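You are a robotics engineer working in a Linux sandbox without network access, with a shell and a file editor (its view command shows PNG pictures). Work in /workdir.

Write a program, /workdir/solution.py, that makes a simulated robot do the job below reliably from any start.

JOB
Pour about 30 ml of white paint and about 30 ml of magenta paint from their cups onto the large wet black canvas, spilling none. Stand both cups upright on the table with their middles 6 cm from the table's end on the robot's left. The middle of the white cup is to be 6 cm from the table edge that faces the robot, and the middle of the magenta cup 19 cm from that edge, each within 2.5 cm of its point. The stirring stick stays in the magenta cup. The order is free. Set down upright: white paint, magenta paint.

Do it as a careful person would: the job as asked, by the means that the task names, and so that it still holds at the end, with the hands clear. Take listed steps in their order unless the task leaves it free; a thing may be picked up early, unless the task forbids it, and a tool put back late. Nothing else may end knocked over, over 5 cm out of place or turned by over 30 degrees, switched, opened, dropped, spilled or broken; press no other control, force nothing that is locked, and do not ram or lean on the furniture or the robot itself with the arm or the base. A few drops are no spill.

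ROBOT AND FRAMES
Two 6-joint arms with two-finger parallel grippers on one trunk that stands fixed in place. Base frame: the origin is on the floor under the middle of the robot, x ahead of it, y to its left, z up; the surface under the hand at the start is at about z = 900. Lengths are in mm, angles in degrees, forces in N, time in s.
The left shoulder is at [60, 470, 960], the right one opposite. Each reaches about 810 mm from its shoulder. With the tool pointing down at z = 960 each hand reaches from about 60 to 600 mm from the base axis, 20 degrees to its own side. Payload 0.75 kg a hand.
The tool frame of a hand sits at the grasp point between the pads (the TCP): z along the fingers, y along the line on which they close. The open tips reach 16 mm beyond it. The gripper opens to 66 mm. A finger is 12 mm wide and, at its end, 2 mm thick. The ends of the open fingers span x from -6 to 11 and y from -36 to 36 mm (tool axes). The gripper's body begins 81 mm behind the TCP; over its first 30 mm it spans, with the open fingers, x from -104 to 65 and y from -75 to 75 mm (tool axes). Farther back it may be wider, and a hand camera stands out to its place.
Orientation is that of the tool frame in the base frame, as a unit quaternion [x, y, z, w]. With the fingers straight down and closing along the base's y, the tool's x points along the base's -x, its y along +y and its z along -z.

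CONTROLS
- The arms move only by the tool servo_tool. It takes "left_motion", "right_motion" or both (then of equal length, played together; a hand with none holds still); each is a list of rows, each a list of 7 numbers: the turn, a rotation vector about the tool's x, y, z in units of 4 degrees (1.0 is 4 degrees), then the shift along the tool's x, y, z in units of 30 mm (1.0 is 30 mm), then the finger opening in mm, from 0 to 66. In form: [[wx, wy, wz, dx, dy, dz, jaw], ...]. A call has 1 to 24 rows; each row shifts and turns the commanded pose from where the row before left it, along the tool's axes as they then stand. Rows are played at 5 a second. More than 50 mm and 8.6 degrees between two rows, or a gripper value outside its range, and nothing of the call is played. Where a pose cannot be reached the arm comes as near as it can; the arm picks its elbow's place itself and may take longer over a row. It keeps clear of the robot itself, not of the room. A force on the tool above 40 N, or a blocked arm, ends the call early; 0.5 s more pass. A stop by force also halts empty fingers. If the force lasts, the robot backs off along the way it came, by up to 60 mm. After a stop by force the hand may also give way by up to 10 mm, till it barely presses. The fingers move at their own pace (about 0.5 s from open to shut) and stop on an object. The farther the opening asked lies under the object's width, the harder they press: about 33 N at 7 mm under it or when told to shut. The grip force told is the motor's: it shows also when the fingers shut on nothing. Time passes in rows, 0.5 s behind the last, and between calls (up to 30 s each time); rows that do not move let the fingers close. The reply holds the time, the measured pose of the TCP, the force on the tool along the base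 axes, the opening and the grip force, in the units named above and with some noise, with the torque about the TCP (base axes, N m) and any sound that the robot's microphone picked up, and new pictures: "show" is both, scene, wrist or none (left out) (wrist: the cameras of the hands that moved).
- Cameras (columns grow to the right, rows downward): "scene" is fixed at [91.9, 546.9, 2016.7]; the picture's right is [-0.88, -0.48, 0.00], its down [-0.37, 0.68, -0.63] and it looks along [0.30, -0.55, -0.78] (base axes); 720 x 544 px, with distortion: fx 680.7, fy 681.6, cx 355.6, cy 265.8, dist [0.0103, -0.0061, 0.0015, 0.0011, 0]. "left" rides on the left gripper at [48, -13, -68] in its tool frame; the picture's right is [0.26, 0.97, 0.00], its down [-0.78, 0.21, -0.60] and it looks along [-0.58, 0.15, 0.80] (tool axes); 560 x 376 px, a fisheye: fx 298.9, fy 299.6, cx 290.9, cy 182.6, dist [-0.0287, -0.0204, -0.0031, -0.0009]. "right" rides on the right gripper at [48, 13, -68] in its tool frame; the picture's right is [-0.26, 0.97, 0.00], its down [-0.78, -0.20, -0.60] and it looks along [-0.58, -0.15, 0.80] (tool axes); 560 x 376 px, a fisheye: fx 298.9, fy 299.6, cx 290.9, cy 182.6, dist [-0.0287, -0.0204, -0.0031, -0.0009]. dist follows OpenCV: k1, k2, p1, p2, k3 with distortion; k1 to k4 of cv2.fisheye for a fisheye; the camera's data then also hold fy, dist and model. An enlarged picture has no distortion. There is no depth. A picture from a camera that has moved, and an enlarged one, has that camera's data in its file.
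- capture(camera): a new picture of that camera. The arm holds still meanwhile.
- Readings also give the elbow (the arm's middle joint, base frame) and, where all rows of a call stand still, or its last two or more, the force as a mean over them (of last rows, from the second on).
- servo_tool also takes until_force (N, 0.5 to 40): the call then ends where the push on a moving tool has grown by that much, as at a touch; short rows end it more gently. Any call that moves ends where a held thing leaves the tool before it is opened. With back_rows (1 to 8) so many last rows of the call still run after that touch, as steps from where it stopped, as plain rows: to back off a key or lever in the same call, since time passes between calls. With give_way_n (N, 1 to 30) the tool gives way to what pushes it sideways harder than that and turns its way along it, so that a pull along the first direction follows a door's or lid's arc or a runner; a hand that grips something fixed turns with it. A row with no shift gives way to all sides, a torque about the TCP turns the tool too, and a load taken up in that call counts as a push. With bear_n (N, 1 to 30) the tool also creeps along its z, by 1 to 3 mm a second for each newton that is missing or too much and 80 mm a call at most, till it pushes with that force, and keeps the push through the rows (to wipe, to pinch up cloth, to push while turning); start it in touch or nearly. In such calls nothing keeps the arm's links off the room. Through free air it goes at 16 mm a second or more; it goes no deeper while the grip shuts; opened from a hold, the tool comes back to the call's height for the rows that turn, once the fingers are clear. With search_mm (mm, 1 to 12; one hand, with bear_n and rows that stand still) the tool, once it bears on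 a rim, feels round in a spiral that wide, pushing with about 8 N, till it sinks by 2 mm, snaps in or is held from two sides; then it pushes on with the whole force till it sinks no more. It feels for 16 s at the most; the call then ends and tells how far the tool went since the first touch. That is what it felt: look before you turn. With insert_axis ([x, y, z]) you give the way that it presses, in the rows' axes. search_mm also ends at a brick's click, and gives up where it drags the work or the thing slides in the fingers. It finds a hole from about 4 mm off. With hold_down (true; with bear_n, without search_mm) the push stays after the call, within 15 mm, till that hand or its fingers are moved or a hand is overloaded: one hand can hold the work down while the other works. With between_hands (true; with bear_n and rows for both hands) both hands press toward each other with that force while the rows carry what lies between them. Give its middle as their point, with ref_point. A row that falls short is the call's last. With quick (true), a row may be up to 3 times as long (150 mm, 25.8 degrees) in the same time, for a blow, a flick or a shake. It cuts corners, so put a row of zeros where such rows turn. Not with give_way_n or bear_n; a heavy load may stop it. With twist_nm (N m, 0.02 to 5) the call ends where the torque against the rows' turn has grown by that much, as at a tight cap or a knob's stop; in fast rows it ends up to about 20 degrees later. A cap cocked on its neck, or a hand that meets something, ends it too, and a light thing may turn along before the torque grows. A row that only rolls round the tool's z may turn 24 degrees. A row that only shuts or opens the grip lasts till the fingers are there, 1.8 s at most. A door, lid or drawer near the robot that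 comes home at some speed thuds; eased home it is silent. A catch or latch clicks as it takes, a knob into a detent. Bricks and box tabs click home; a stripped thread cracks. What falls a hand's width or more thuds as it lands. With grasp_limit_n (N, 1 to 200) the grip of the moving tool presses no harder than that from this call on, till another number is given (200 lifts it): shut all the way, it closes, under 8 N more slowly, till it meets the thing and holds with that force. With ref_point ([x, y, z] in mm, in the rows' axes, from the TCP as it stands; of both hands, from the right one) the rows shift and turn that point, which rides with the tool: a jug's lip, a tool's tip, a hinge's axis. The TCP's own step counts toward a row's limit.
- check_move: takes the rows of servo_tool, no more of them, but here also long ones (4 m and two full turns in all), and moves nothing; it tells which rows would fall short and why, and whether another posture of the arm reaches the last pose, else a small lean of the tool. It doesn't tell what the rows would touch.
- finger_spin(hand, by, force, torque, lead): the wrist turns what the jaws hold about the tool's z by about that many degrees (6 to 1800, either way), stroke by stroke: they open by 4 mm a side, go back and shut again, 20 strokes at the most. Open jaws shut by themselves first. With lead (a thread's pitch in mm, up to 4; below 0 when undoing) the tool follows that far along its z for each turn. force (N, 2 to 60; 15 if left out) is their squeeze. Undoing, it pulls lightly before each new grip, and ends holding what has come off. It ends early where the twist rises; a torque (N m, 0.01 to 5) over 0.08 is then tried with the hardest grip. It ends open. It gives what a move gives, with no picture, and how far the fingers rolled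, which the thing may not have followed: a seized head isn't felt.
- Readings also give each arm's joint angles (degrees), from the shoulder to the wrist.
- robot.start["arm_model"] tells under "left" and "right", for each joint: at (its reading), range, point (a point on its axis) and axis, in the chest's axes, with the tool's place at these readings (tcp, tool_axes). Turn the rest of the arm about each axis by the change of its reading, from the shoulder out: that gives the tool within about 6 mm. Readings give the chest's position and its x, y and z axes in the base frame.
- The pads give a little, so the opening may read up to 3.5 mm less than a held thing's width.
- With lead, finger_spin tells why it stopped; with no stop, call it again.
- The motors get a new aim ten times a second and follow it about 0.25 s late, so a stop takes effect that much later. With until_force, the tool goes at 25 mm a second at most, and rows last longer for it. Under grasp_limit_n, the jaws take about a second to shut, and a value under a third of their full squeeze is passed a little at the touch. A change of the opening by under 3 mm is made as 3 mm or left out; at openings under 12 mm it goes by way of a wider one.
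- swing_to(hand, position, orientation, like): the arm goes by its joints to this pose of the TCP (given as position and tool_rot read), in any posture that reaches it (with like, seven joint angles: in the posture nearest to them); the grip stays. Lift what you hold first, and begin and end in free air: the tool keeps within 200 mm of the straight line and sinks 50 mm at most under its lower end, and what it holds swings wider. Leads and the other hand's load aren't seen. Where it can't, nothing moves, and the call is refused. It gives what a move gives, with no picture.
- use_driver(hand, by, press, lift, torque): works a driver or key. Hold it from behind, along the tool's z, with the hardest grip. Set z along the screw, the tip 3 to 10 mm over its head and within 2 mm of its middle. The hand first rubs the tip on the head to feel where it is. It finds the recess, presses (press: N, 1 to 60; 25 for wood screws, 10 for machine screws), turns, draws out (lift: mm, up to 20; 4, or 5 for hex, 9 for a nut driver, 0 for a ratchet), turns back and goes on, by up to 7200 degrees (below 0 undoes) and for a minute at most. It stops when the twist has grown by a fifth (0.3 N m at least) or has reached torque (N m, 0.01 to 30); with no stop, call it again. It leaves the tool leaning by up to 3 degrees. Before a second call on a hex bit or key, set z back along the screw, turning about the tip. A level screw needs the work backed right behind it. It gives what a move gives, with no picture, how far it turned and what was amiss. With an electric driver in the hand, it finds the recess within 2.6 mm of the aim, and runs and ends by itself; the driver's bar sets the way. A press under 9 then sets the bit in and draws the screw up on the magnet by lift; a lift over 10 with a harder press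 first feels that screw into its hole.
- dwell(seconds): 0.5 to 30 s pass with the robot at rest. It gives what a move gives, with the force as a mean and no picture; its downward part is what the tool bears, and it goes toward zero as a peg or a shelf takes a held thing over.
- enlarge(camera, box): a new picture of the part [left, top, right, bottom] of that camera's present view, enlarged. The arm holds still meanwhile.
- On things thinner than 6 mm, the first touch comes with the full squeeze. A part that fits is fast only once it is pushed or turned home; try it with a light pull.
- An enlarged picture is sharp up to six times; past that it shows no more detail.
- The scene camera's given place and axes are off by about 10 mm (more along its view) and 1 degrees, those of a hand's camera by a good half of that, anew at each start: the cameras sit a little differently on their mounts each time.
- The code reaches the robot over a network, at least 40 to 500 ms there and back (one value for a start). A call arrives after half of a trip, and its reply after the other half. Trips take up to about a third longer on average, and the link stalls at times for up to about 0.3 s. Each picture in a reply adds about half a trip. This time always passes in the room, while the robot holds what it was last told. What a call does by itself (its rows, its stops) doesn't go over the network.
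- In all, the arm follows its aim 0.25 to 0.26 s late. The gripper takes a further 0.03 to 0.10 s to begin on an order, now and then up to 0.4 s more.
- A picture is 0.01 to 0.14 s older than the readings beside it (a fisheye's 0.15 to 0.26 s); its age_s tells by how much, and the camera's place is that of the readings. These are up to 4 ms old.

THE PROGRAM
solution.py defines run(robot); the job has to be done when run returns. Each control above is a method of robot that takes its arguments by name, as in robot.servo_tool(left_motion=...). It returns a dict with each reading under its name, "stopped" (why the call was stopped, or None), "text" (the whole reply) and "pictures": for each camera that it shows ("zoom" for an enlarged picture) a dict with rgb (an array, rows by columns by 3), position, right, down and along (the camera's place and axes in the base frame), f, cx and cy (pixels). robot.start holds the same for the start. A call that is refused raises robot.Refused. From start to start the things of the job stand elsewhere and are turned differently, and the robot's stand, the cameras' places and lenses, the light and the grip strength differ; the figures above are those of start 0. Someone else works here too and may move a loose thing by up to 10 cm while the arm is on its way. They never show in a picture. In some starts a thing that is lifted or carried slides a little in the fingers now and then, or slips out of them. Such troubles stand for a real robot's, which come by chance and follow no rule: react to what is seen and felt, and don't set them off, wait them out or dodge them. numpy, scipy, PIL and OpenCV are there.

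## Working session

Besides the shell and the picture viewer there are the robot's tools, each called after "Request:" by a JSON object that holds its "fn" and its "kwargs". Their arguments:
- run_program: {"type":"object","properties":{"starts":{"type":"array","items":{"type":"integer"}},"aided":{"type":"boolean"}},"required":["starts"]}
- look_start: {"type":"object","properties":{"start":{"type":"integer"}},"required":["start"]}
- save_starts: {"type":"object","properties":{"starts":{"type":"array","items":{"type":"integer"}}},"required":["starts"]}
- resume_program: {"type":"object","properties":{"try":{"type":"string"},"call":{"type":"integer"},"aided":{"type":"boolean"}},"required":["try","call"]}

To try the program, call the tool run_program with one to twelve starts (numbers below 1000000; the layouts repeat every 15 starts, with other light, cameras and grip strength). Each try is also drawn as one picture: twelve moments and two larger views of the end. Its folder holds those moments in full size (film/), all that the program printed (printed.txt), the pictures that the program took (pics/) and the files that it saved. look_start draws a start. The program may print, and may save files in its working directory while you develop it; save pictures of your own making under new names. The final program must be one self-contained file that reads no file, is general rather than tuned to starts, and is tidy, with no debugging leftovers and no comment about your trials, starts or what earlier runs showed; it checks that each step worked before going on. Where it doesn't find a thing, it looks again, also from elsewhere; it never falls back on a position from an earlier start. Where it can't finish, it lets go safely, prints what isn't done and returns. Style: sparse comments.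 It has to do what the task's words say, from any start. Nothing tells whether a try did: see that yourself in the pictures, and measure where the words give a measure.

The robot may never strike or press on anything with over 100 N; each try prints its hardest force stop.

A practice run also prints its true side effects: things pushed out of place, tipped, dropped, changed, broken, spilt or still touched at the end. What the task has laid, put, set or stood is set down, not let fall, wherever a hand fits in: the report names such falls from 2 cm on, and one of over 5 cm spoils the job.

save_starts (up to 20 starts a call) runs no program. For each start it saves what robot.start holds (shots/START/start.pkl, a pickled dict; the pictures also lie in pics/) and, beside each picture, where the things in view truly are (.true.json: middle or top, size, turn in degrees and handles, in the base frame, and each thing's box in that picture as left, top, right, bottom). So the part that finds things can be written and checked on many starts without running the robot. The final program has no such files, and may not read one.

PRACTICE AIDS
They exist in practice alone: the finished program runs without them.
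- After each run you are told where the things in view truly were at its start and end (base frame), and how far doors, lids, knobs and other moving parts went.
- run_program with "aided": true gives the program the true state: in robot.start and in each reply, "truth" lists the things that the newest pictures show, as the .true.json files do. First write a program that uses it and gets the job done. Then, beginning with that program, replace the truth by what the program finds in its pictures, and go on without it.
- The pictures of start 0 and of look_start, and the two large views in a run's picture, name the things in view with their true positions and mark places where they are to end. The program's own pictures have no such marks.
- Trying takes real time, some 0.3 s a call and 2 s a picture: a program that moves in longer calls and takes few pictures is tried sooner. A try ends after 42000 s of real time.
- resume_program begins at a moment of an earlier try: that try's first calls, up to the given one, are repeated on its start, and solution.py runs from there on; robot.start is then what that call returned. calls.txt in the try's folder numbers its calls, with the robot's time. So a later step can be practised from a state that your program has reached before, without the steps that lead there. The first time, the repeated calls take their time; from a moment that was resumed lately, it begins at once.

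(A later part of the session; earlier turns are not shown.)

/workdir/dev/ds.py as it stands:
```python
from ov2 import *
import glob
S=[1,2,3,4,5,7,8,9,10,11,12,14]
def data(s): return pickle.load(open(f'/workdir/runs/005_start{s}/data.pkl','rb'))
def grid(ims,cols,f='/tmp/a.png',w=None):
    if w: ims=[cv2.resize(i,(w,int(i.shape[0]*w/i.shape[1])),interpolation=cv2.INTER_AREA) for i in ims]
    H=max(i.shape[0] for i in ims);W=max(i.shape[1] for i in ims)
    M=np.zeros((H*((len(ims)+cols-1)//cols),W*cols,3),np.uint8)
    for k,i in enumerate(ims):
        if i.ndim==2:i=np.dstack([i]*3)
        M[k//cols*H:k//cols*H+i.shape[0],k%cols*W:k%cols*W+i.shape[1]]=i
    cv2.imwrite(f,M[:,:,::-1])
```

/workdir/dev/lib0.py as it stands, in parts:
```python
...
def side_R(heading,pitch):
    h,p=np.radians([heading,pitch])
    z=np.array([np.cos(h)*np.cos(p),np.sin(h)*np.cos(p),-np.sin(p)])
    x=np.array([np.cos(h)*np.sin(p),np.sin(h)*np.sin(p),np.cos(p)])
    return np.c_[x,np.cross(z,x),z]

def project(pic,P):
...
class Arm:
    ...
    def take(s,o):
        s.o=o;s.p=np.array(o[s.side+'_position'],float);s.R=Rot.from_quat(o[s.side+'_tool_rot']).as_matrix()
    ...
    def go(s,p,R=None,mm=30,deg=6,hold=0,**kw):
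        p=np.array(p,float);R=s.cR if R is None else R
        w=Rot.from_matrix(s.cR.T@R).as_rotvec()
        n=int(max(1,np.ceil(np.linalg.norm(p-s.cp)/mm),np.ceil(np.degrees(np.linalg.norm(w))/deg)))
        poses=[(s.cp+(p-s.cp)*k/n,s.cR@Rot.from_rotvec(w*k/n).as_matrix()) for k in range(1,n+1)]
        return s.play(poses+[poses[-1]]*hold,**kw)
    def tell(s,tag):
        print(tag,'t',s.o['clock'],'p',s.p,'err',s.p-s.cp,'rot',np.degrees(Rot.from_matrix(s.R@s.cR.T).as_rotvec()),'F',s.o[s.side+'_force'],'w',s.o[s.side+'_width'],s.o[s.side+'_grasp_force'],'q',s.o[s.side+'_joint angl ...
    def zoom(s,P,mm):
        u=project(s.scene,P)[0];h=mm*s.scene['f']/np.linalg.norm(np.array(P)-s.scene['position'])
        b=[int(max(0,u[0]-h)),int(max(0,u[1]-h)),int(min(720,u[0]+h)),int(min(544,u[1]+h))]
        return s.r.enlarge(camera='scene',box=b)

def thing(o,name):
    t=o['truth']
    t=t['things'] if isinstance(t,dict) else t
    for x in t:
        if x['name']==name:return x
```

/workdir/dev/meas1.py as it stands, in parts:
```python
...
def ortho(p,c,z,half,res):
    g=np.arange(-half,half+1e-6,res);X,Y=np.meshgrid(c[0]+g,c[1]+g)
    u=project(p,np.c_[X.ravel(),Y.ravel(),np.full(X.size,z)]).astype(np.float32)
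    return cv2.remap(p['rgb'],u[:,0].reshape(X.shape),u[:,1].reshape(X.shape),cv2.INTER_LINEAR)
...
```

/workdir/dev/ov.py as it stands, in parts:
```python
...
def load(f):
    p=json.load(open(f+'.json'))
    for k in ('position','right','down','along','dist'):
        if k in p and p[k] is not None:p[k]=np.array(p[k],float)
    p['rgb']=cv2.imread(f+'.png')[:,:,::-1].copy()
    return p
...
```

View /tmp/a.png

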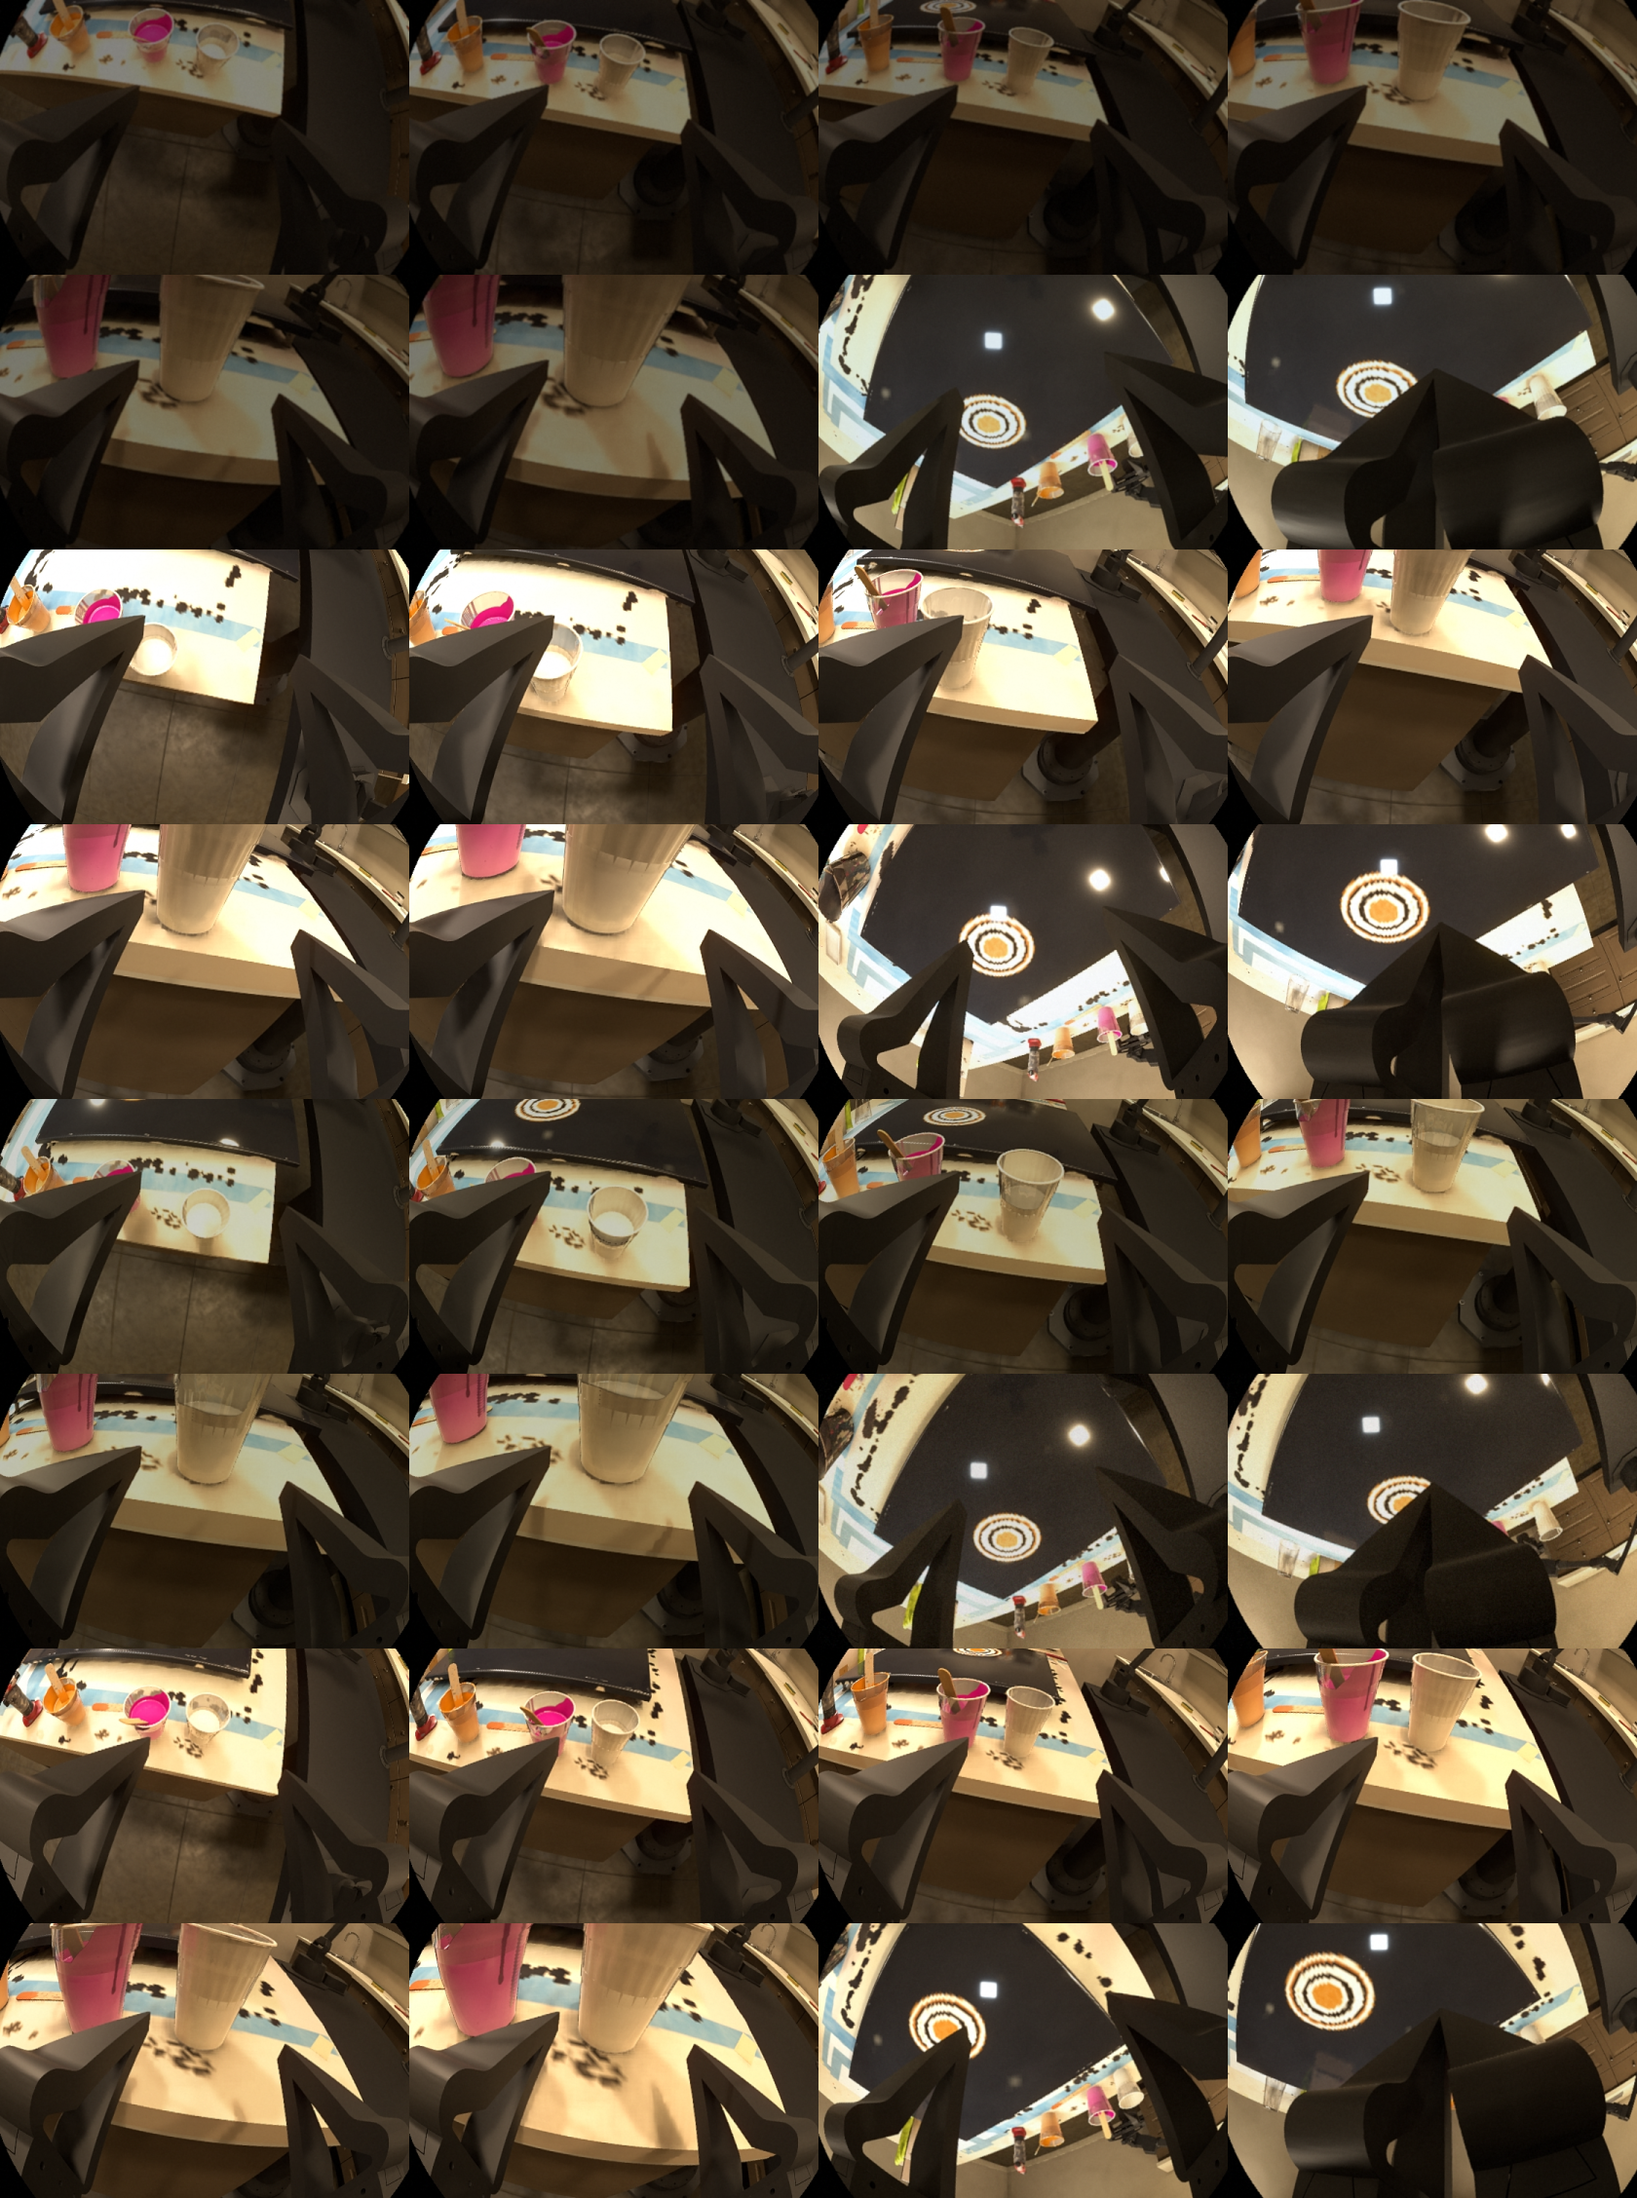

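```bash
cd /workdir/dev; cat > p5.py <<'EOF'
def run(robot):
    b=Arm(robot,'right');D=[]
    P=np.array([440,-360,1120.])
    c=b.scene['position'];los=(P+[10,-30,50]-c);los/=np.linalg.norm(los)
    z=np.array([0,0,-1.]);z-=los*(z@los);z/=np.linalg.norm(z)
    for k in (0,1):
        if k==0: y=-los;x=np.cross(y,z)
        else: x=-los;y=np.cross(z,x)
        b.go(P,np.c_[x,y,z],hold=3,mm=25,deg=5);b.tell('v')
        o=b.zoom(b.p-z*80,170);D.append((o['pictures']['zoom'],b.p,b.R))
    pickle.dump(D,open('data.pkl','wb'))
EOF
cat lib0.py p5.py > ../solution.py
```

```text
(no output)
```

Request:
{"fn": "run_program", "kwargs": {"starts": [0], "aided": true}}

```text
start 0: the program ran to its end; ended at 8 s after 4 calls; force stops 0; side effects: none; picture: runs/006_start0/film.png
truly, at the start (base frame, mm): white paint cup middle [415.0, 203.0, 948.0], turned -62.0 degrees; large wet canvas middle [635.0, -211.0, 925.0], turned -91.0 degrees; island top middle [879.0, -491.0, 881.0], turned 90.0 degrees; magenta paint cup middle [559.0, 166.0, 947.0], turned 90.0 degrees; white-dipped stirring stick middle [339.0, -539.0, 901.0], turned -75.0 degrees; silicone spatula middle [440.0, -654.0, 907.0], turned -8.0 degrees; magenta-dipped stirring stick middle [564.0, 183.0, 971.0], turned 75.0 degrees; navy-dipped stirring stick middle [670.0, -632.0, 971.0], turned -157.0 degrees
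truly, at the end (base frame, mm): white paint cup middle [415.0, 203.0, 948.0], turned -62.0 degrees; large wet canvas middle [635.0, -211.0, 925.0], turned -91.0 degrees; island top middle [879.0, -491.0, 881.0], turned 90.0 degrees; magenta paint cup middle [559.0, 166.0, 947.0], turned 90.0 degrees; white-dipped stirring stick middle [339.0, -539.0, 901.0], turned -75.0 degrees; silicone spatula middle [440.0, -654.0, 907.0], turned -8.0 degrees; navy-dipped stirring stick middle [670.0, -632.0, 971.0], turned -157.0 degrees; measuring jug middle [697.0, -625.0, 962.0], turned -171.0 degrees; magenta-dipped stirring stick middle [564.0, 183.0, 971.0], turned 75.0 degrees
v t 3.2 p [ 437.9 -361.6 1120.3] err [-2.1 -1.6  0.3] rot [-0.5 -0.  -0.3] F [-14.8, 0.9, -7.0] w 66.0 0.0 q [-1.5, 13.0, 0.0, 70.2, 38.7, 109.4, -13.0]
v t 8.0 p [ 439.6 -361.4 1120.2] err [-0.4 -1.4  0.2] rot [-0.3  0.   0.2] F [-8.3, 0.2, -2.9] w 66.0 0.0 q [-1.5, 13.6, 0.0, 69.5, 39.0, 109.8, 76.9]
```

```bash
cd /workdir/dev; python3 -c "
from ds import *
D=pickle.load(open('/workdir/runs/006_start0/data.pkl','rb'))
ims=[]
for k,(p,P,R) in enumerate(D):
    a,z=np.meshgrid(np.arange(-150,150,.4),np.arange(-260,60,.4))
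    Q=P+a.reshape(-1,1)*R[:,k]+z.reshape(-1,1)*R[:,2]
    u=project(p,Q).astype(np.float32)
    im=cv2.remap(p['rgb'],u[:,0].reshape(a.shape),u[:,1].reshape(a.shape),cv2.INTER_LINEAR)
    im=(255*(im/255.)**.6).astype(np.uint8)
    for v in range(-140,150,20):
        x=int((v+150)/.4);im[:,x]=im[:,x]//2+np.array([0,100,0],np.uint8);cv2.putText(im,str(v),(x,12),0,.35,(0,255,255))
    for v in range(-260,60,20):
        x=int((v+260)/.4);im[x]=im[x]//2+np.array([0,100,0],np.uint8);cv2.putText(im,str(v),(0,x),0,.35,(0,255,255))
    ims.append(im)
grid(ims,2)"
```

```text
(no output)
```

View /tmp/a.png

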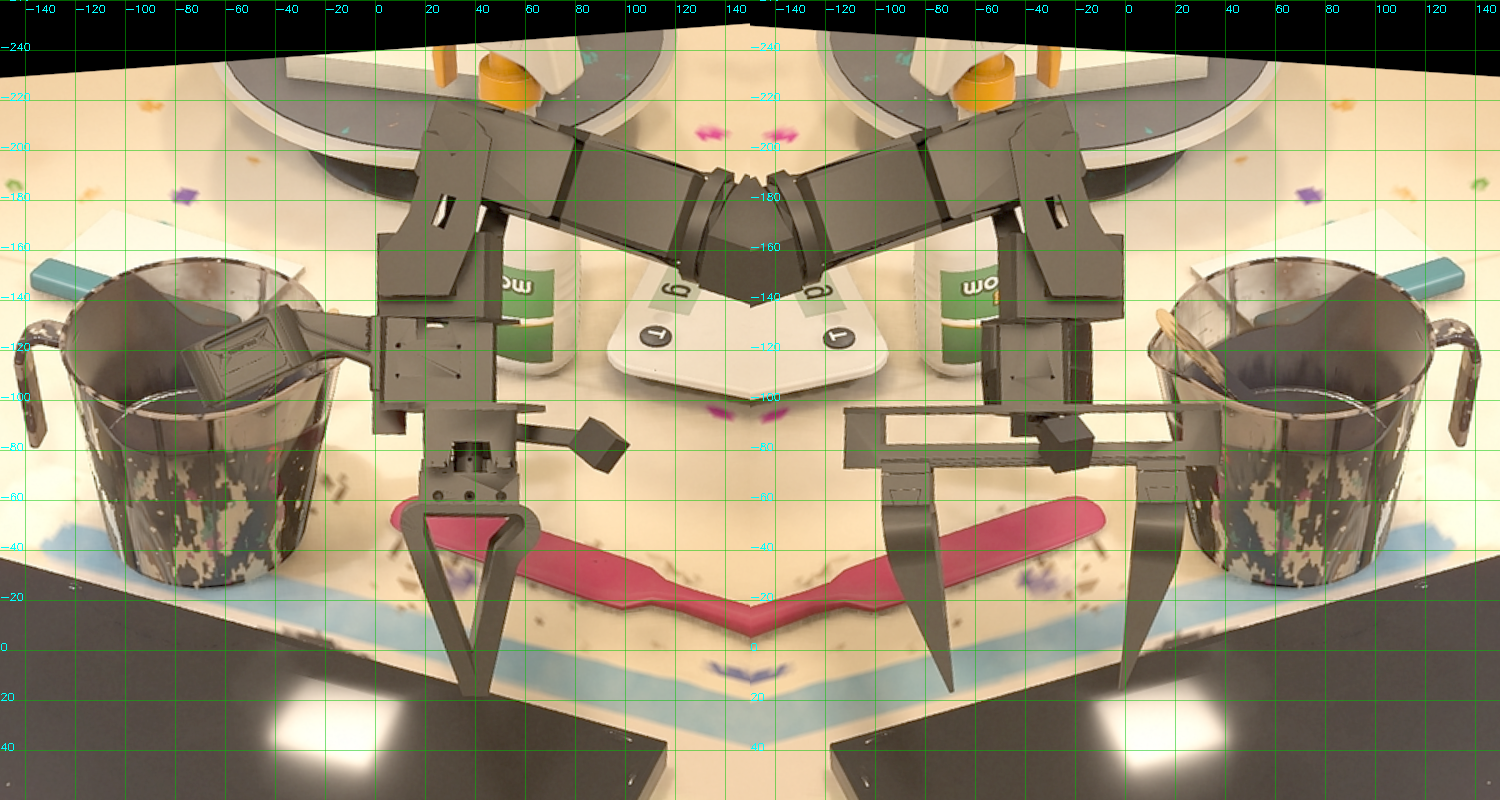

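```bash
cd /workdir/dev; cat > p6.py <<'EOF'
def Rz(d): return Rot.from_euler('z',d,degrees=True).as_matrix()
def settle(a,p,n=2,tol=2.5):
    for i in range(n):
        e=np.array(p)-a.p
        if np.linalg.norm(e)<tol:break
        a.go(a.cp+e,hold=1)
def run(robot):
    a=Arm(robot);b=Arm(robot,'right');D={'scene':a.scene}
    a.go([420,400,1160],side_R(-80,80))
    R0=side_R(-70,15);hd=Rz(-70)[:,0]
    b.go([430,-235,1170],Rz(75)@b.cR@Rot.from_euler('y',-5,degrees=True).as_matrix(),hold=2,show='wrist');b.tell('right')
    def level(tag,c):
        c=np.array([c[0],c[1],900.])
        a.go(c-hd*140+[0,0,60],side_R(-70,0),hold=3,show='wrist');pic=a.o['pictures']['left']
        u=project(pic,c+[0,0,48])[0];h=105
        z=robot.enlarge(camera='left',box=[int(u[0]-h),int(max(0,u[1]-h)),int(u[0]+h),int(u[1]+h)])['pictures']['zoom']
        D[tag]=(pic,z,a.zoom(c+[0,0,50],75)['pictures']['zoom'],a.o['truth'])
    for name,goal,lip,rr,hh,ths in [('white paint cup',[350,180],[520,-50],33,96,[52,55,57,59,61,63,65,67]),('magenta paint cup',[480,180],[565,-35],36,94,[48,52,55,57,59,61,63,65])]:
        w=np.array(thing(robot.start,name)['centre']);k=name[0]
        level(k+'0',w)
        g=np.array([w[0],w[1],947.])+hd*4
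        a.go(g-hd*65,R0,hold=1);settle(a,g-hd*65)
        a.go(a.cp+g-a.p,mm=12,hold=2);a.tell('at')
        a.go(a.cp,jaw=0,grasp_limit_n=12,hold=5,show='wrist');a.tell('shut')
        p0=a.cp.copy();gz=a.p[2]-900
        a.go(a.cp+[0,0,170],mm=15,hold=2,show='wrist');a.tell('up');print(thing(a.o,name))
        d=np.cross(hd,[0,0,1]);ax=np.cross([0,0,1],d)
        lip_off=d*rr+[0,0,hh-gz]-hd*4
        def pose(th):
            T=Rot.from_rotvec(ax*np.radians(th)).as_matrix()
            p=np.array([*lip,0])-T@lip_off;p[2]=1065
            return p,T@R0
        a.go(pose(0)[0]+[0,0,50],mm=20);a.go(*pose(0));a.go(*pose(25),deg=4);a.go(*pose(45),deg=3,hold=3);a.tell('over')
        L=[]
        def snap(o):
            L.append(dict(pic=o['pictures']['right'],t=o['clock'],R=Rot.from_quat(o['left_tool_rot']).as_matrix(),R0=R0,cup=thing(o,name),p=o['left_position']))
        snap(robot.capture(camera='right'))
        for th in ths:
            a.go(*pose(th),deg=2);a.tell(f'th{th}')
            snap(robot.capture(camera='right'))
            for s in (1.5,4):
                robot.dwell(seconds=s);snap(robot.capture(camera='right'))
        a.go(*pose(40),deg=4);snap(robot.capture(camera='right'));a.go(*pose(0),deg=5)
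        D[k+'pour']=L
        a.go(a.cp+[0,0,70]);a.go([*goal,1130]+hd*4,mm=20)
        a.go([*goal,p0[2]]+hd*4,mm=10,hold=2);a.tell('down')
        a.go(a.cp,jaw=66,hold=3)
        a.go(a.cp-hd*70,mm=15)
        level(k+'1',goal)
        D[k+'pud']=(robot.capture(camera='right')['pictures']['right'],a.zoom([540,-50,950],170)['pictures']['zoom'])
    pickle.dump(D,open('data.pkl','wb'))
EOF
cat lib0.py p6.py > ../solution.py
```

```text
(no output)
```

Request:
{"fn": "run_program", "kwargs": {"starts": [0], "aided": true}}

```text
start 0: the program crashed; ended at 31 s after 15 calls; force stops 0; side effects: cup white tipped; cup white is still touched; picture: runs/007_start0/film.png
truly, at the start (base frame, mm): white paint cup middle [415.0, 203.0, 948.0], turned -62.0 degrees; large wet canvas middle [635.0, -211.0, 925.0], turned -91.0 degrees; island top middle [879.0, -491.0, 881.0], turned 90.0 degrees; magenta paint cup middle [559.0, 166.0, 947.0], turned 90.0 degrees; white-dipped stirring stick middle [339.0, -539.0, 901.0], turned -75.0 degrees; silicone spatula middle [440.0, -654.0, 907.0], turned -8.0 degrees; magenta-dipped stirring stick middle [564.0, 183.0, 971.0], turned 75.0 degrees; navy-dipped stirring stick middle [670.0, -632.0, 971.0], turned -157.0 degrees
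truly, at the end (base frame, mm): white paint cup middle [578.0, -32.0, 1036.0], turned -65.0 degrees; large wet canvas middle [635.0, -211.0, 925.0], turned -91.0 degrees; island top middle [879.0, -491.0, 881.0], turned 90.0 degrees; magenta paint cup middle [559.0, 166.0, 947.0], turned 90.0 degrees; copper-dipped stirring stick middle [625.0, 133.0, 901.0], turned -174.0 degrees; magenta-dipped stirring stick middle [564.0, 183.0, 971.0], turned 75.0 degrees; gold-dipped stirring stick middle [743.0, 153.0, 971.0], turned -48.0 degrees; gold paint cup middle [731.0, 166.0, 948.0], turned 90.0 degrees; torch gas knob middle [855.0, 145.0, 1039.0], turned to 0.0 degrees (shut 0.0, open 90.0); butane torch middle [883.0, 190.0, 977.0], turned 58.0 degrees; torch igniter button middle [884.0, 192.0, 1008.0], slid to -0.0 (shut 0.0, open 6.0); white-dipped stirring stick middle [339.0, -539.0, 901.0], turned -75.0 degrees
truly, parts that move: torch gas knob turns from 0 (shut) to 90 (open) degrees: 0 at the start, 0 to 0 on the way, 0 at the end; torch igniter button slides from 0 (shut) to 6 (open) mm: -0 at the start, -0 to -0 on the way, -0 at the end
right t 7.5 p [ 431.1 -234.6 1169.5] err [ 1.1  0.4 -0.5] rot [-0.3 -0.  -0.1] F [-18.4, -12.1, -17.4] w 66.0 0.0 q [31.0, 23.0, 0.0, 35.7, 3.4, 118.1, -42.0]
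at t 16.2 p [416.6 200.7 956. ] err [-2.2  1.6  0.4] rot [ 0.2 -0.  -0. ] F [-8.9, 5.7, 2.8] w 66.0 0.1 q [16.9, 11.2, 0.0, 130.2, 110.5, 55.5, 37.1]
shut t 18.7 p [417.5 200.  956.1] err [-1.3  0.9  0.5] rot [0.3 0.2 0.1] F [-5.6, 2.4, 1.7] w 51.1 10.2 q [17.0, 11.2, 0.0, 130.0, 110.6, 55.2, 37.5]
up t 22.1 p [ 421.9  199.2 1110.7] err [  3.1   0.1 -14.9] rot [1.3 1.8 0.4] F [1.0, -0.6, -8.6] w 51.0 9.4 q [17.1, -6.4, 0.0, 115.1, 83.5, 50.2, 80.6]
{'name': 'white paint cup', 'centre': [420.0, 203.0, 1102.0], 'size': [66.0, 66.0, 96.0], 'yaw': -61.0, 'tilt': 2, 'foot_top_z': [1053.0, 1152.0]}
over t 30.9 p [ 574.7  -36.3 1041.2] err [  4.9  -0.2 -23.8] rot [ 1.4  1.7 -0.3] F [14.3, -9.9, -2.9] w 50.9 9.7 q [39.1, 41.3, 0.0, 60.5, 85.7, 20.2, 44.6]
Traceback (most recent call last):
  File "solution.py", line 98, in run
    snap(robot.capture(camera='right'))
    ~~~~^^^^^^^^^^^^^^^^^^^^^^^^^^^^^^^
  File "solution.py", line 97, in snap
    L.append(dict(pic=o['pictures']['right'],t=o['clock'],R=Rot.from_quat(o['left_tool_rot']).as_matrix(),R0=R0,cup=thing(o,name),p=o['left_position']))
                                               ~^^^^^^^^^
KeyError: 'clock'
```

```bash
cd /workdir/dev; python3 -c "
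from ds import *
D=pickle.load(open('/workdir/runs/007_start0/data.pkl','rb'))
ims=[D[k][1]['rgb'] for k in ('w0','w1','m0','m1')]
ims+=[cv2.resize(ortho(D[k][1],(520,-60),950,140,.5),(560,560)) for k in ('wpud','mpud')]
ims+=[cv2.resize(D['wpour'][-2]['pic']['rgb'][:,100:476],(560,560)),cv2.resize(D['mpour'][-2]['pic']['rgb'][:,100:476],(560,560))]
grid(ims,4,w=420)"
```

```text
Traceback (most recent call last):
  File "<string>", line 3, in <module>
    D=pickle.load(open('/workdir/runs/007_start0/data.pkl','rb'))
                  ~~~~^^^^^^^^^^^^^^^^^^^^^^^^^^^^^^^^^^^^^^^^^^
FileNotFoundError: [Errno 2] No such file or directory: '/workdir/runs/007_start0/data.pkl'
```

View /tmp/a.png

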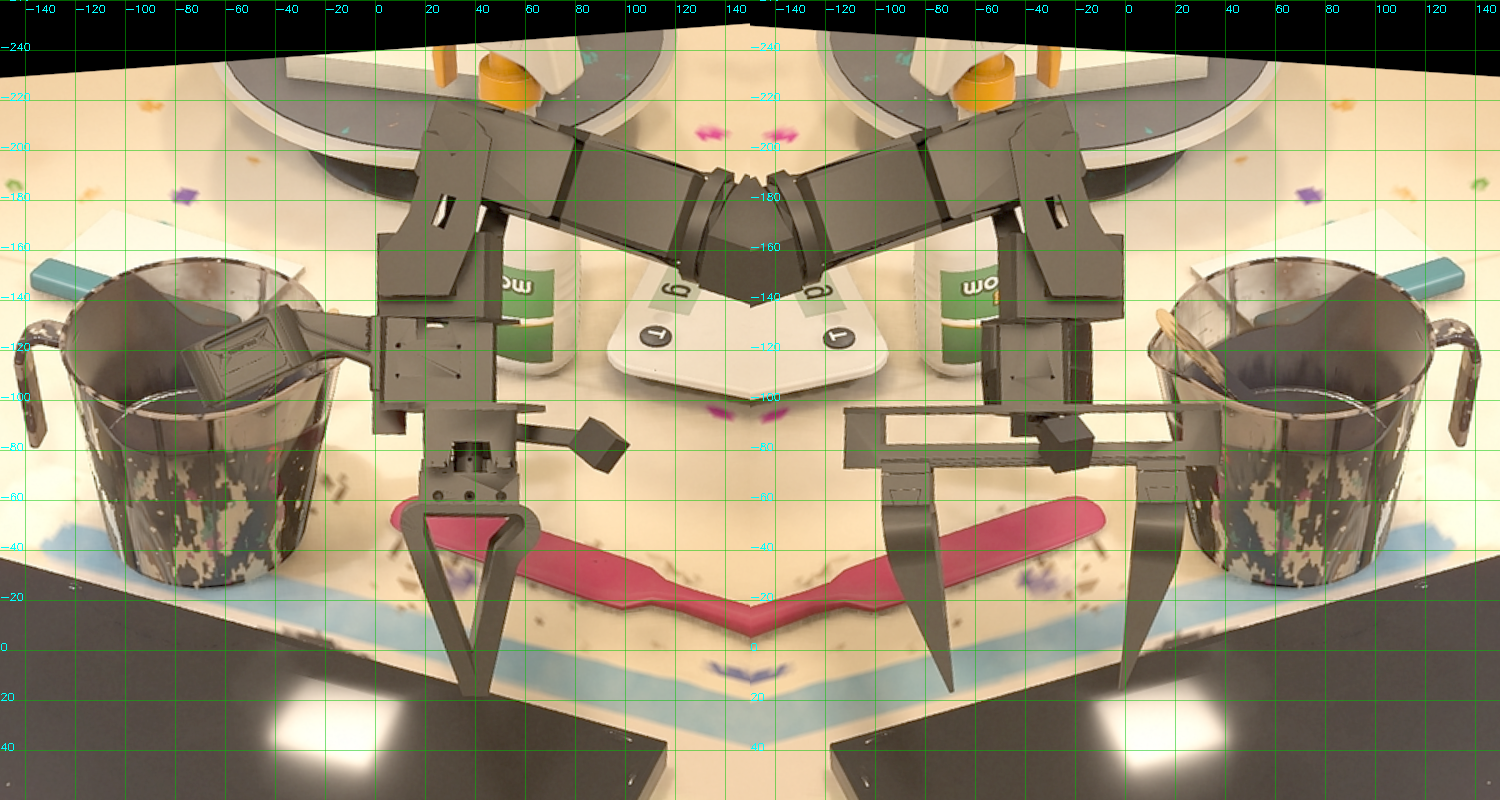

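```bash
cd /workdir/dev; python3 - <<'EOF'
s=open('p6.py').read()
s=s.replace("t=o['clock'],R=Rot.from_quat(o['left_tool_rot']).as_matrix(),R0=R0,cup=thing(o,name),p=o['left_position']","t=a.o['clock'],R=a.R,R0=R0,cup=thing(o,name),p=a.p")
s=s.replace("robot.dwell(seconds=s);snap","a.take(robot.dwell(seconds=s));snap")
s=s.replace("a.go(g-hd*65,R0,hold=1);settle(a,g-hd*65)\n        a.go(a.cp+g-a.p,mm=12,hold=2)","a.go(g-hd*65,R0,hold=1)\n        a.go(g,mm=12,hold=2)")
s=s.replace("p[2]=1065","p[2]=1075")
open('p6.py','w').write(s)
EOF
cat lib0.py p6.py > ../solution.py
```

```text
(no output)
```

Request:
{"fn": "run_program", "kwargs": {"starts": [0], "aided": true}}

```text
start 0: the program ran to its end; ended at 214 s after 148 calls; force stops 0; side effects: none; picture: runs/008_start0/film.png
truly, at the start (base frame, mm): white paint cup middle [415.0, 203.0, 948.0], turned -62.0 degrees; large wet canvas middle [635.0, -211.0, 925.0], turned -91.0 degrees; island top middle [879.0, -491.0, 881.0], turned 90.0 degrees; magenta paint cup middle [559.0, 166.0, 947.0], turned 90.0 degrees; white-dipped stirring stick middle [339.0, -539.0, 901.0], turned -75.0 degrees; silicone spatula middle [440.0, -654.0, 907.0], turned -8.0 degrees; magenta-dipped stirring stick middle [564.0, 183.0, 971.0], turned 75.0 degrees; navy-dipped stirring stick middle [670.0, -632.0, 971.0], turned -157.0 degrees
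truly, at the end (base frame, mm): white paint cup middle [351.0, 179.0, 948.0], turned -60.0 degrees; large wet canvas middle [635.0, -211.0, 925.0], turned -91.0 degrees; island top middle [879.0, -491.0, 881.0], turned 90.0 degrees; magenta paint cup middle [480.0, 188.0, 947.0], turned 91.0 degrees; magenta-dipped stirring stick middle [454.0, 180.0, 977.0], turned 170.0 degrees; copper-dipped stirring stick middle [625.0, 133.0, 901.0], turned -174.0 degrees; gold paint cup middle [731.0, 166.0, 948.0], turned 90.0 degrees; gold-dipped stirring stick middle [743.0, 153.0, 971.0], turned -48.0 degrees; white-dipped stirring stick middle [339.0, -539.0, 901.0], turned -75.0 degrees
truly, parts that move: torch gas knob turns from 0 (shut) to 90 (open) degrees: 0 at the start, 0 to 0 on the way, 0 at the end; torch igniter button slides from 0 (shut) to 6 (open) mm: -0 at the start, -0 to -0 on the way, -0 at the end
9, 6.6]
th67 t 85.9 p [ 578.8  -34.8 1057.9] err [  3.4  -0.7 -17.1] rot [1.2 1.  0.1] F [7.8, -6.7, -2.9] w 49.0 9.6 q [39.8, 40.2, 0.0, 62.7, 107.9, 17.0, 1.6]
down t 106.5 p [352.5 176.3 950.1] err [1.1 0.1 3.1] rot [ 0.4 -0.4 -0.4] F [0.7, -2.7, 7.1] w 49.0 10.3 q [26.3, 5.5, 0.0, 141.1, 123.1, 53.0, 28.0]
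at t 118.8 p [559.1 164.2 946. ] err [-1.3  2.  -1. ] rot [ 0.6  0.1 -0.5] F [-13.1, 5.4, 3.6] w 65.9 0.1 q [16.0, 32.8, 0.0, 94.3, 99.0, 52.5, 54.8]
shut t 121.2 p [560.2 162.8 946.7] err [-0.2  0.6 -0.3] rot [0.4 0.2 0. ] F [-6.9, 2.2, 3.6] w 53.8 9.8 q [16.2, 32.8, 0.0, 94.1, 99.5, 52.2, 54.9]
up t 124.5 p [ 566.2  160.6 1090.1] err [  5.8  -1.6 -26.9] rot [ 1.1  2.5 -0. ] F [0.5, -1.1, -8.3] w 53.6 9.8 q [16.2, 22.3, 0.0, 80.7, 78.6, 52.5, 88.4]
{'name': 'magenta paint cup', 'centre': [564.0, 164.0, 1090.0], 'size': [72.0, 72.0, 94.0], 'yaw': 91.0, 'tilt': 2, 'foot_top_z': [1041.0, 1140.0]}
over t 132.8 p [ 625.8  -11.9 1036.6] err [  4.1   6.7 -38.4] rot [ 2.2  2.4 -0.1] F [22.6, -13.6, -4.5] w 53.6 9.8 q [33.9, 48.7, 0.0, 47.0, 70.8, 26.5, 59.8]
th48 t 133.8 p [ 625.5  -11.4 1036.6] err [  3.5   7.1 -38.4] rot [ 2.4  2.6 -0.2] F [24.0, -14.8, -5.2] w 53.6 9.7 q [34.0, 48.4, 0.0, 47.8, 72.1, 25.8, 55.6]
th52 t 141.8 p [ 625.2  -11.5 1036.9] err [  3.    6.9 -38.1] rot [1.9 2.5 0.1] F [22.0, -11.8, -7.1] w 53.6 10.3 q [34.3, 47.8, 0.0, 49.6, 77.0, 24.1, 47.1]
th55 t 149.5 p [ 625.   -11.6 1038.6] err [  2.8   6.8 -36.4] rot [ 1.9  2.6 -0.2] F [19.5, -11.7, -5.7] w 53.6 10.0 q [34.4, 47.6, 0.0, 50.1, 78.6, 23.6, 42.5]
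th57 t 157.1 p [ 624.9  -12.2 1042.9] err [  2.8   6.3 -32.1] rot [ 1.7  2.2 -0.2] F [19.6, -10.6, -5.3] w 53.6 9.9 q [34.5, 47.3, 0.0, 50.3, 80.4, 23.1, 38.8]
th59 t 164.9 p [ 625.1  -11.3 1042. ] err [  3.2   7.3 -33. ] rot [2.  1.9 0.1] F [19.7, -11.8, -5.9] w 53.6 9.5 q [34.6, 47.1, 0.0, 51.1, 82.6, 22.3, 34.4]
th61 t 172.5 p [ 624.3  -11.8 1041.7] err [  2.7   6.8 -33.3] rot [ 2.   2.1 -0. ] F [18.3, -11.0, -6.0] w 53.6 9.3 q [34.7, 46.8, 0.0, 51.8, 84.5, 22.0, 30.6]
th63 t 180.0 p [ 624.3  -12.2 1046.3] err [  3.    6.6 -28.7] rot [ 1.5  2.  -0.1] F [14.2, -10.4, -4.1] w 53.6 10.1 q [34.8, 46.6, 0.0, 52.0, 87.4, 21.8, 26.2]
th65 t 188.0 p [ 624.1  -11.5 1044.5] err [  3.2   7.4 -30.5] rot [1.7 1.9 0.1] F [13.0, -7.3, -6.4] w 53.6 9.0 q [34.9, 46.4, 0.0, 52.9, 90.0, 21.2, 21.5]
down t 208.6 p [481.6 184.9 945.8] err [ 0.2  8.7 -1.2] rot [-0.6 -0.7  0.3] F [1.6, -0.1, 9.8] w 53.4 9.6 q [16.3, 21.8, 0.0, 115.8, 108.7, 55.2, 40.7]
```

```bash
cd /workdir/dev; rm /tmp/a.png; python3 -c "
from ds import *
D=pickle.load(open('/workdir/runs/008_start0/data.pkl','rb'))
ims=[D[k][1]['rgb'] for k in ('w0','w1','m0','m1')]
ims+=[cv2.resize(ortho(D[k][1],(520,-60),950,140,.5),(560,560)) for k in ('wpud','mpud')]
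ims+=[cv2.resize(D['wpour'][-2]['pic']['rgb'][:,100:476],(560,560)),cv2.resize(D['mpour'][-2]['pic']['rgb'][:,100:476],(560,560))]
grid(ims,4,w=420)"
```

```text
(no output)
```

View /tmp/a.png

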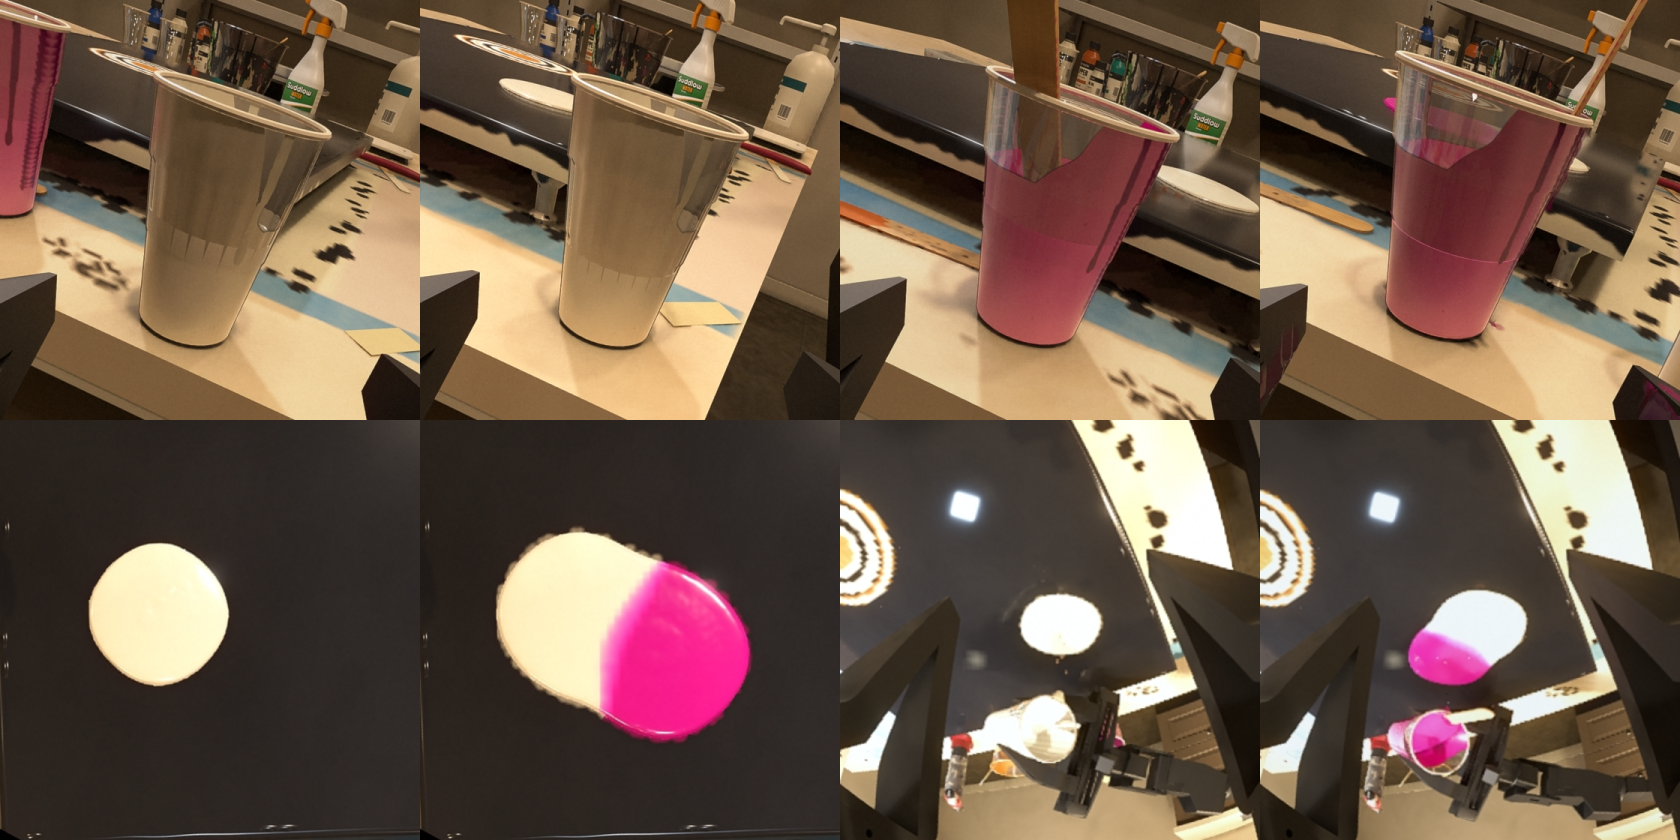

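```bash
cd /workdir/dev; cat > cal1.py <<'EOF'
from ds import *
D=pickle.load(open('/workdir/runs/008_start0/data.pkl','rb'))
for k in 'wm':
    base=None
    for e in D[k+'pour']:
        im=ortho(e['pic'],(520,-60),952,100,1.).astype(float)
        up=e['R']@e['R0'].T@[0,0,1]
        if k=='w': m=im.min(2)>150
        else: m=(im[...,0]-im[...,1]>70)
        m=cv2.morphologyEx(m.astype(np.uint8),cv2.MORPH_OPEN,np.ones((5,5)))
        n,l,st,ce=cv2.connectedComponentsWithStats(m)
        best=[i for i in range(1,n) if ce[i][1]<140]
        i=max(best,key=lambda i:st[i,4]) if best else None
        print(k,e['t'],'tilt %.1f'%np.degrees(np.arccos(up[2])),e['cup'] and e['cup']['tilt'],None if i is None else (st[i,4],ce[i]+[420,-160]))
for k in ('w0','w1','m0','m1'): print(k,[ (x['centre'],x['yaw'],x['tilt']) for x in D[k][3] if x['name'].startswith('magenta-d')])
ims=[D['m1'][0]['rgb'],D['m1'][2]['rgb'],D['w1'][2]['rgb'],cv2.imread(sorted(glob.glob('/workdir/runs/008_start0/film/*'))[-1])[:,:,::-1]]
grid(ims,2,w=640)
EOF
python3 cal1.py
```

```text
w 30.5 tilt 44.6 45 None
w 31.9 tilt 51.2 51 None
w 34.0 tilt 51.3 51 None
w 38.6 tilt 51.3 51 None
w 39.7 tilt 54.2 54 None
w 41.8 tilt 54.2 54 None
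w 46.4 tilt 54.3 54 None
w 47.2 tilt 56.1 56 None
w 49.4 tilt 56.2 56 None
w 54.0 tilt 56.2 56 None
w 55.0 tilt 58.1 58 None
w 57.1 tilt 58.1 58 None
w 61.7 tilt 58.0 58 None
w 62.6 tilt 60.3 60 None
w 64.7 tilt 60.3 60 None
w 69.3 tilt 60.3 60 None
w 70.2 tilt 62.4 63 (np.int32(332), array([521.9, -61.6]))
w 72.3 tilt 62.3 63 (np.int32(1317), array([517.8, -62.8]))
w 76.9 tilt 62.3 62 (np.int32(2089), array([518.7, -62.2]))
w 77.9 tilt 64.2 64 (np.int32(2342), array([518.4, -62.2]))
w 80.1 tilt 64.5 65 (np.int32(3731), array([518.5, -62.4]))
w 84.9 tilt 64.3 65 (np.int32(4395), array([519.1, -62.6]))
w 85.9 tilt 66.5 67 (np.int32(4429), array([519.1, -62.5]))
w 88.0 tilt 66.6 67 (np.int32(6075), array([518.6, -62.7]))
w 92.6 tilt 66.5 67 (np.int32(6416), array([518.5, -62.6]))
w 94.7 tilt 39.7 40 (np.int32(6364), array([518.5, -62.7]))
m 132.8 tilt 43.6 44 None
m 133.8 tilt 46.4 47 None
m 136.1 tilt 46.4 47 None
m 140.7 tilt 46.5 47 None
m 141.8 tilt 50.4 51 None
m 143.9 tilt 50.4 51 None
m 148.5 tilt 50.4 51 None
m 149.5 tilt 53.3 54 None
m 151.6 tilt 53.3 54 None
m 156.2 tilt 53.4 54 None
m 157.1 tilt 55.5 56 None
m 159.2 tilt 55.5 56 None
m 163.8 tilt 55.5 56 None
m 164.9 tilt 57.9 58 None
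m 167.0 tilt 57.7 58 (np.int32(473), array([575.8, -36.1]))
m 171.7 tilt 57.7 58 (np.int32(1231), array([575.6, -36.2]))
m 172.5 tilt 59.8 60 (np.int32(1324), array([575.9, -36.3]))
m 174.6 tilt 59.8 60 (np.int32(1861), array([576.8, -36.8]))
m 179.2 tilt 59.8 60 (np.int32(2790), array([578.1, -36.1]))
m 180.0 tilt 61.7 62 (np.int32(2890), array([579.1, -35.8]))
m 182.2 tilt 61.7 62 (np.int32(3442), array([580.7, -35.9]))
m 186.8 tilt 61.8 62 (np.int32(4631), array([581.7, -35.5]))
m 188.0 tilt 63.8 64 (np.int32(4931), array([581.9, -35.7]))
m 190.1 tilt 63.9 64 (np.int32(5507), array([582.2, -35.2]))
m 194.7 tilt 63.9 64 (np.int32(6490), array([581.9, -35. ]))
m 196.8 tilt 39.9 40 (np.int32(6842), array([581.6, -34.7]))
w0 [([564.0, 183.0, 971.0], 75.0, 62)]
w1 [([564.0, 183.0, 971.0], 75.0, 62)]
m0 [([564.0, 183.0, 971.0], 75.0, 62)]
m1 [([454.0, 180.0, 977.0], 170.0, 102)]
```

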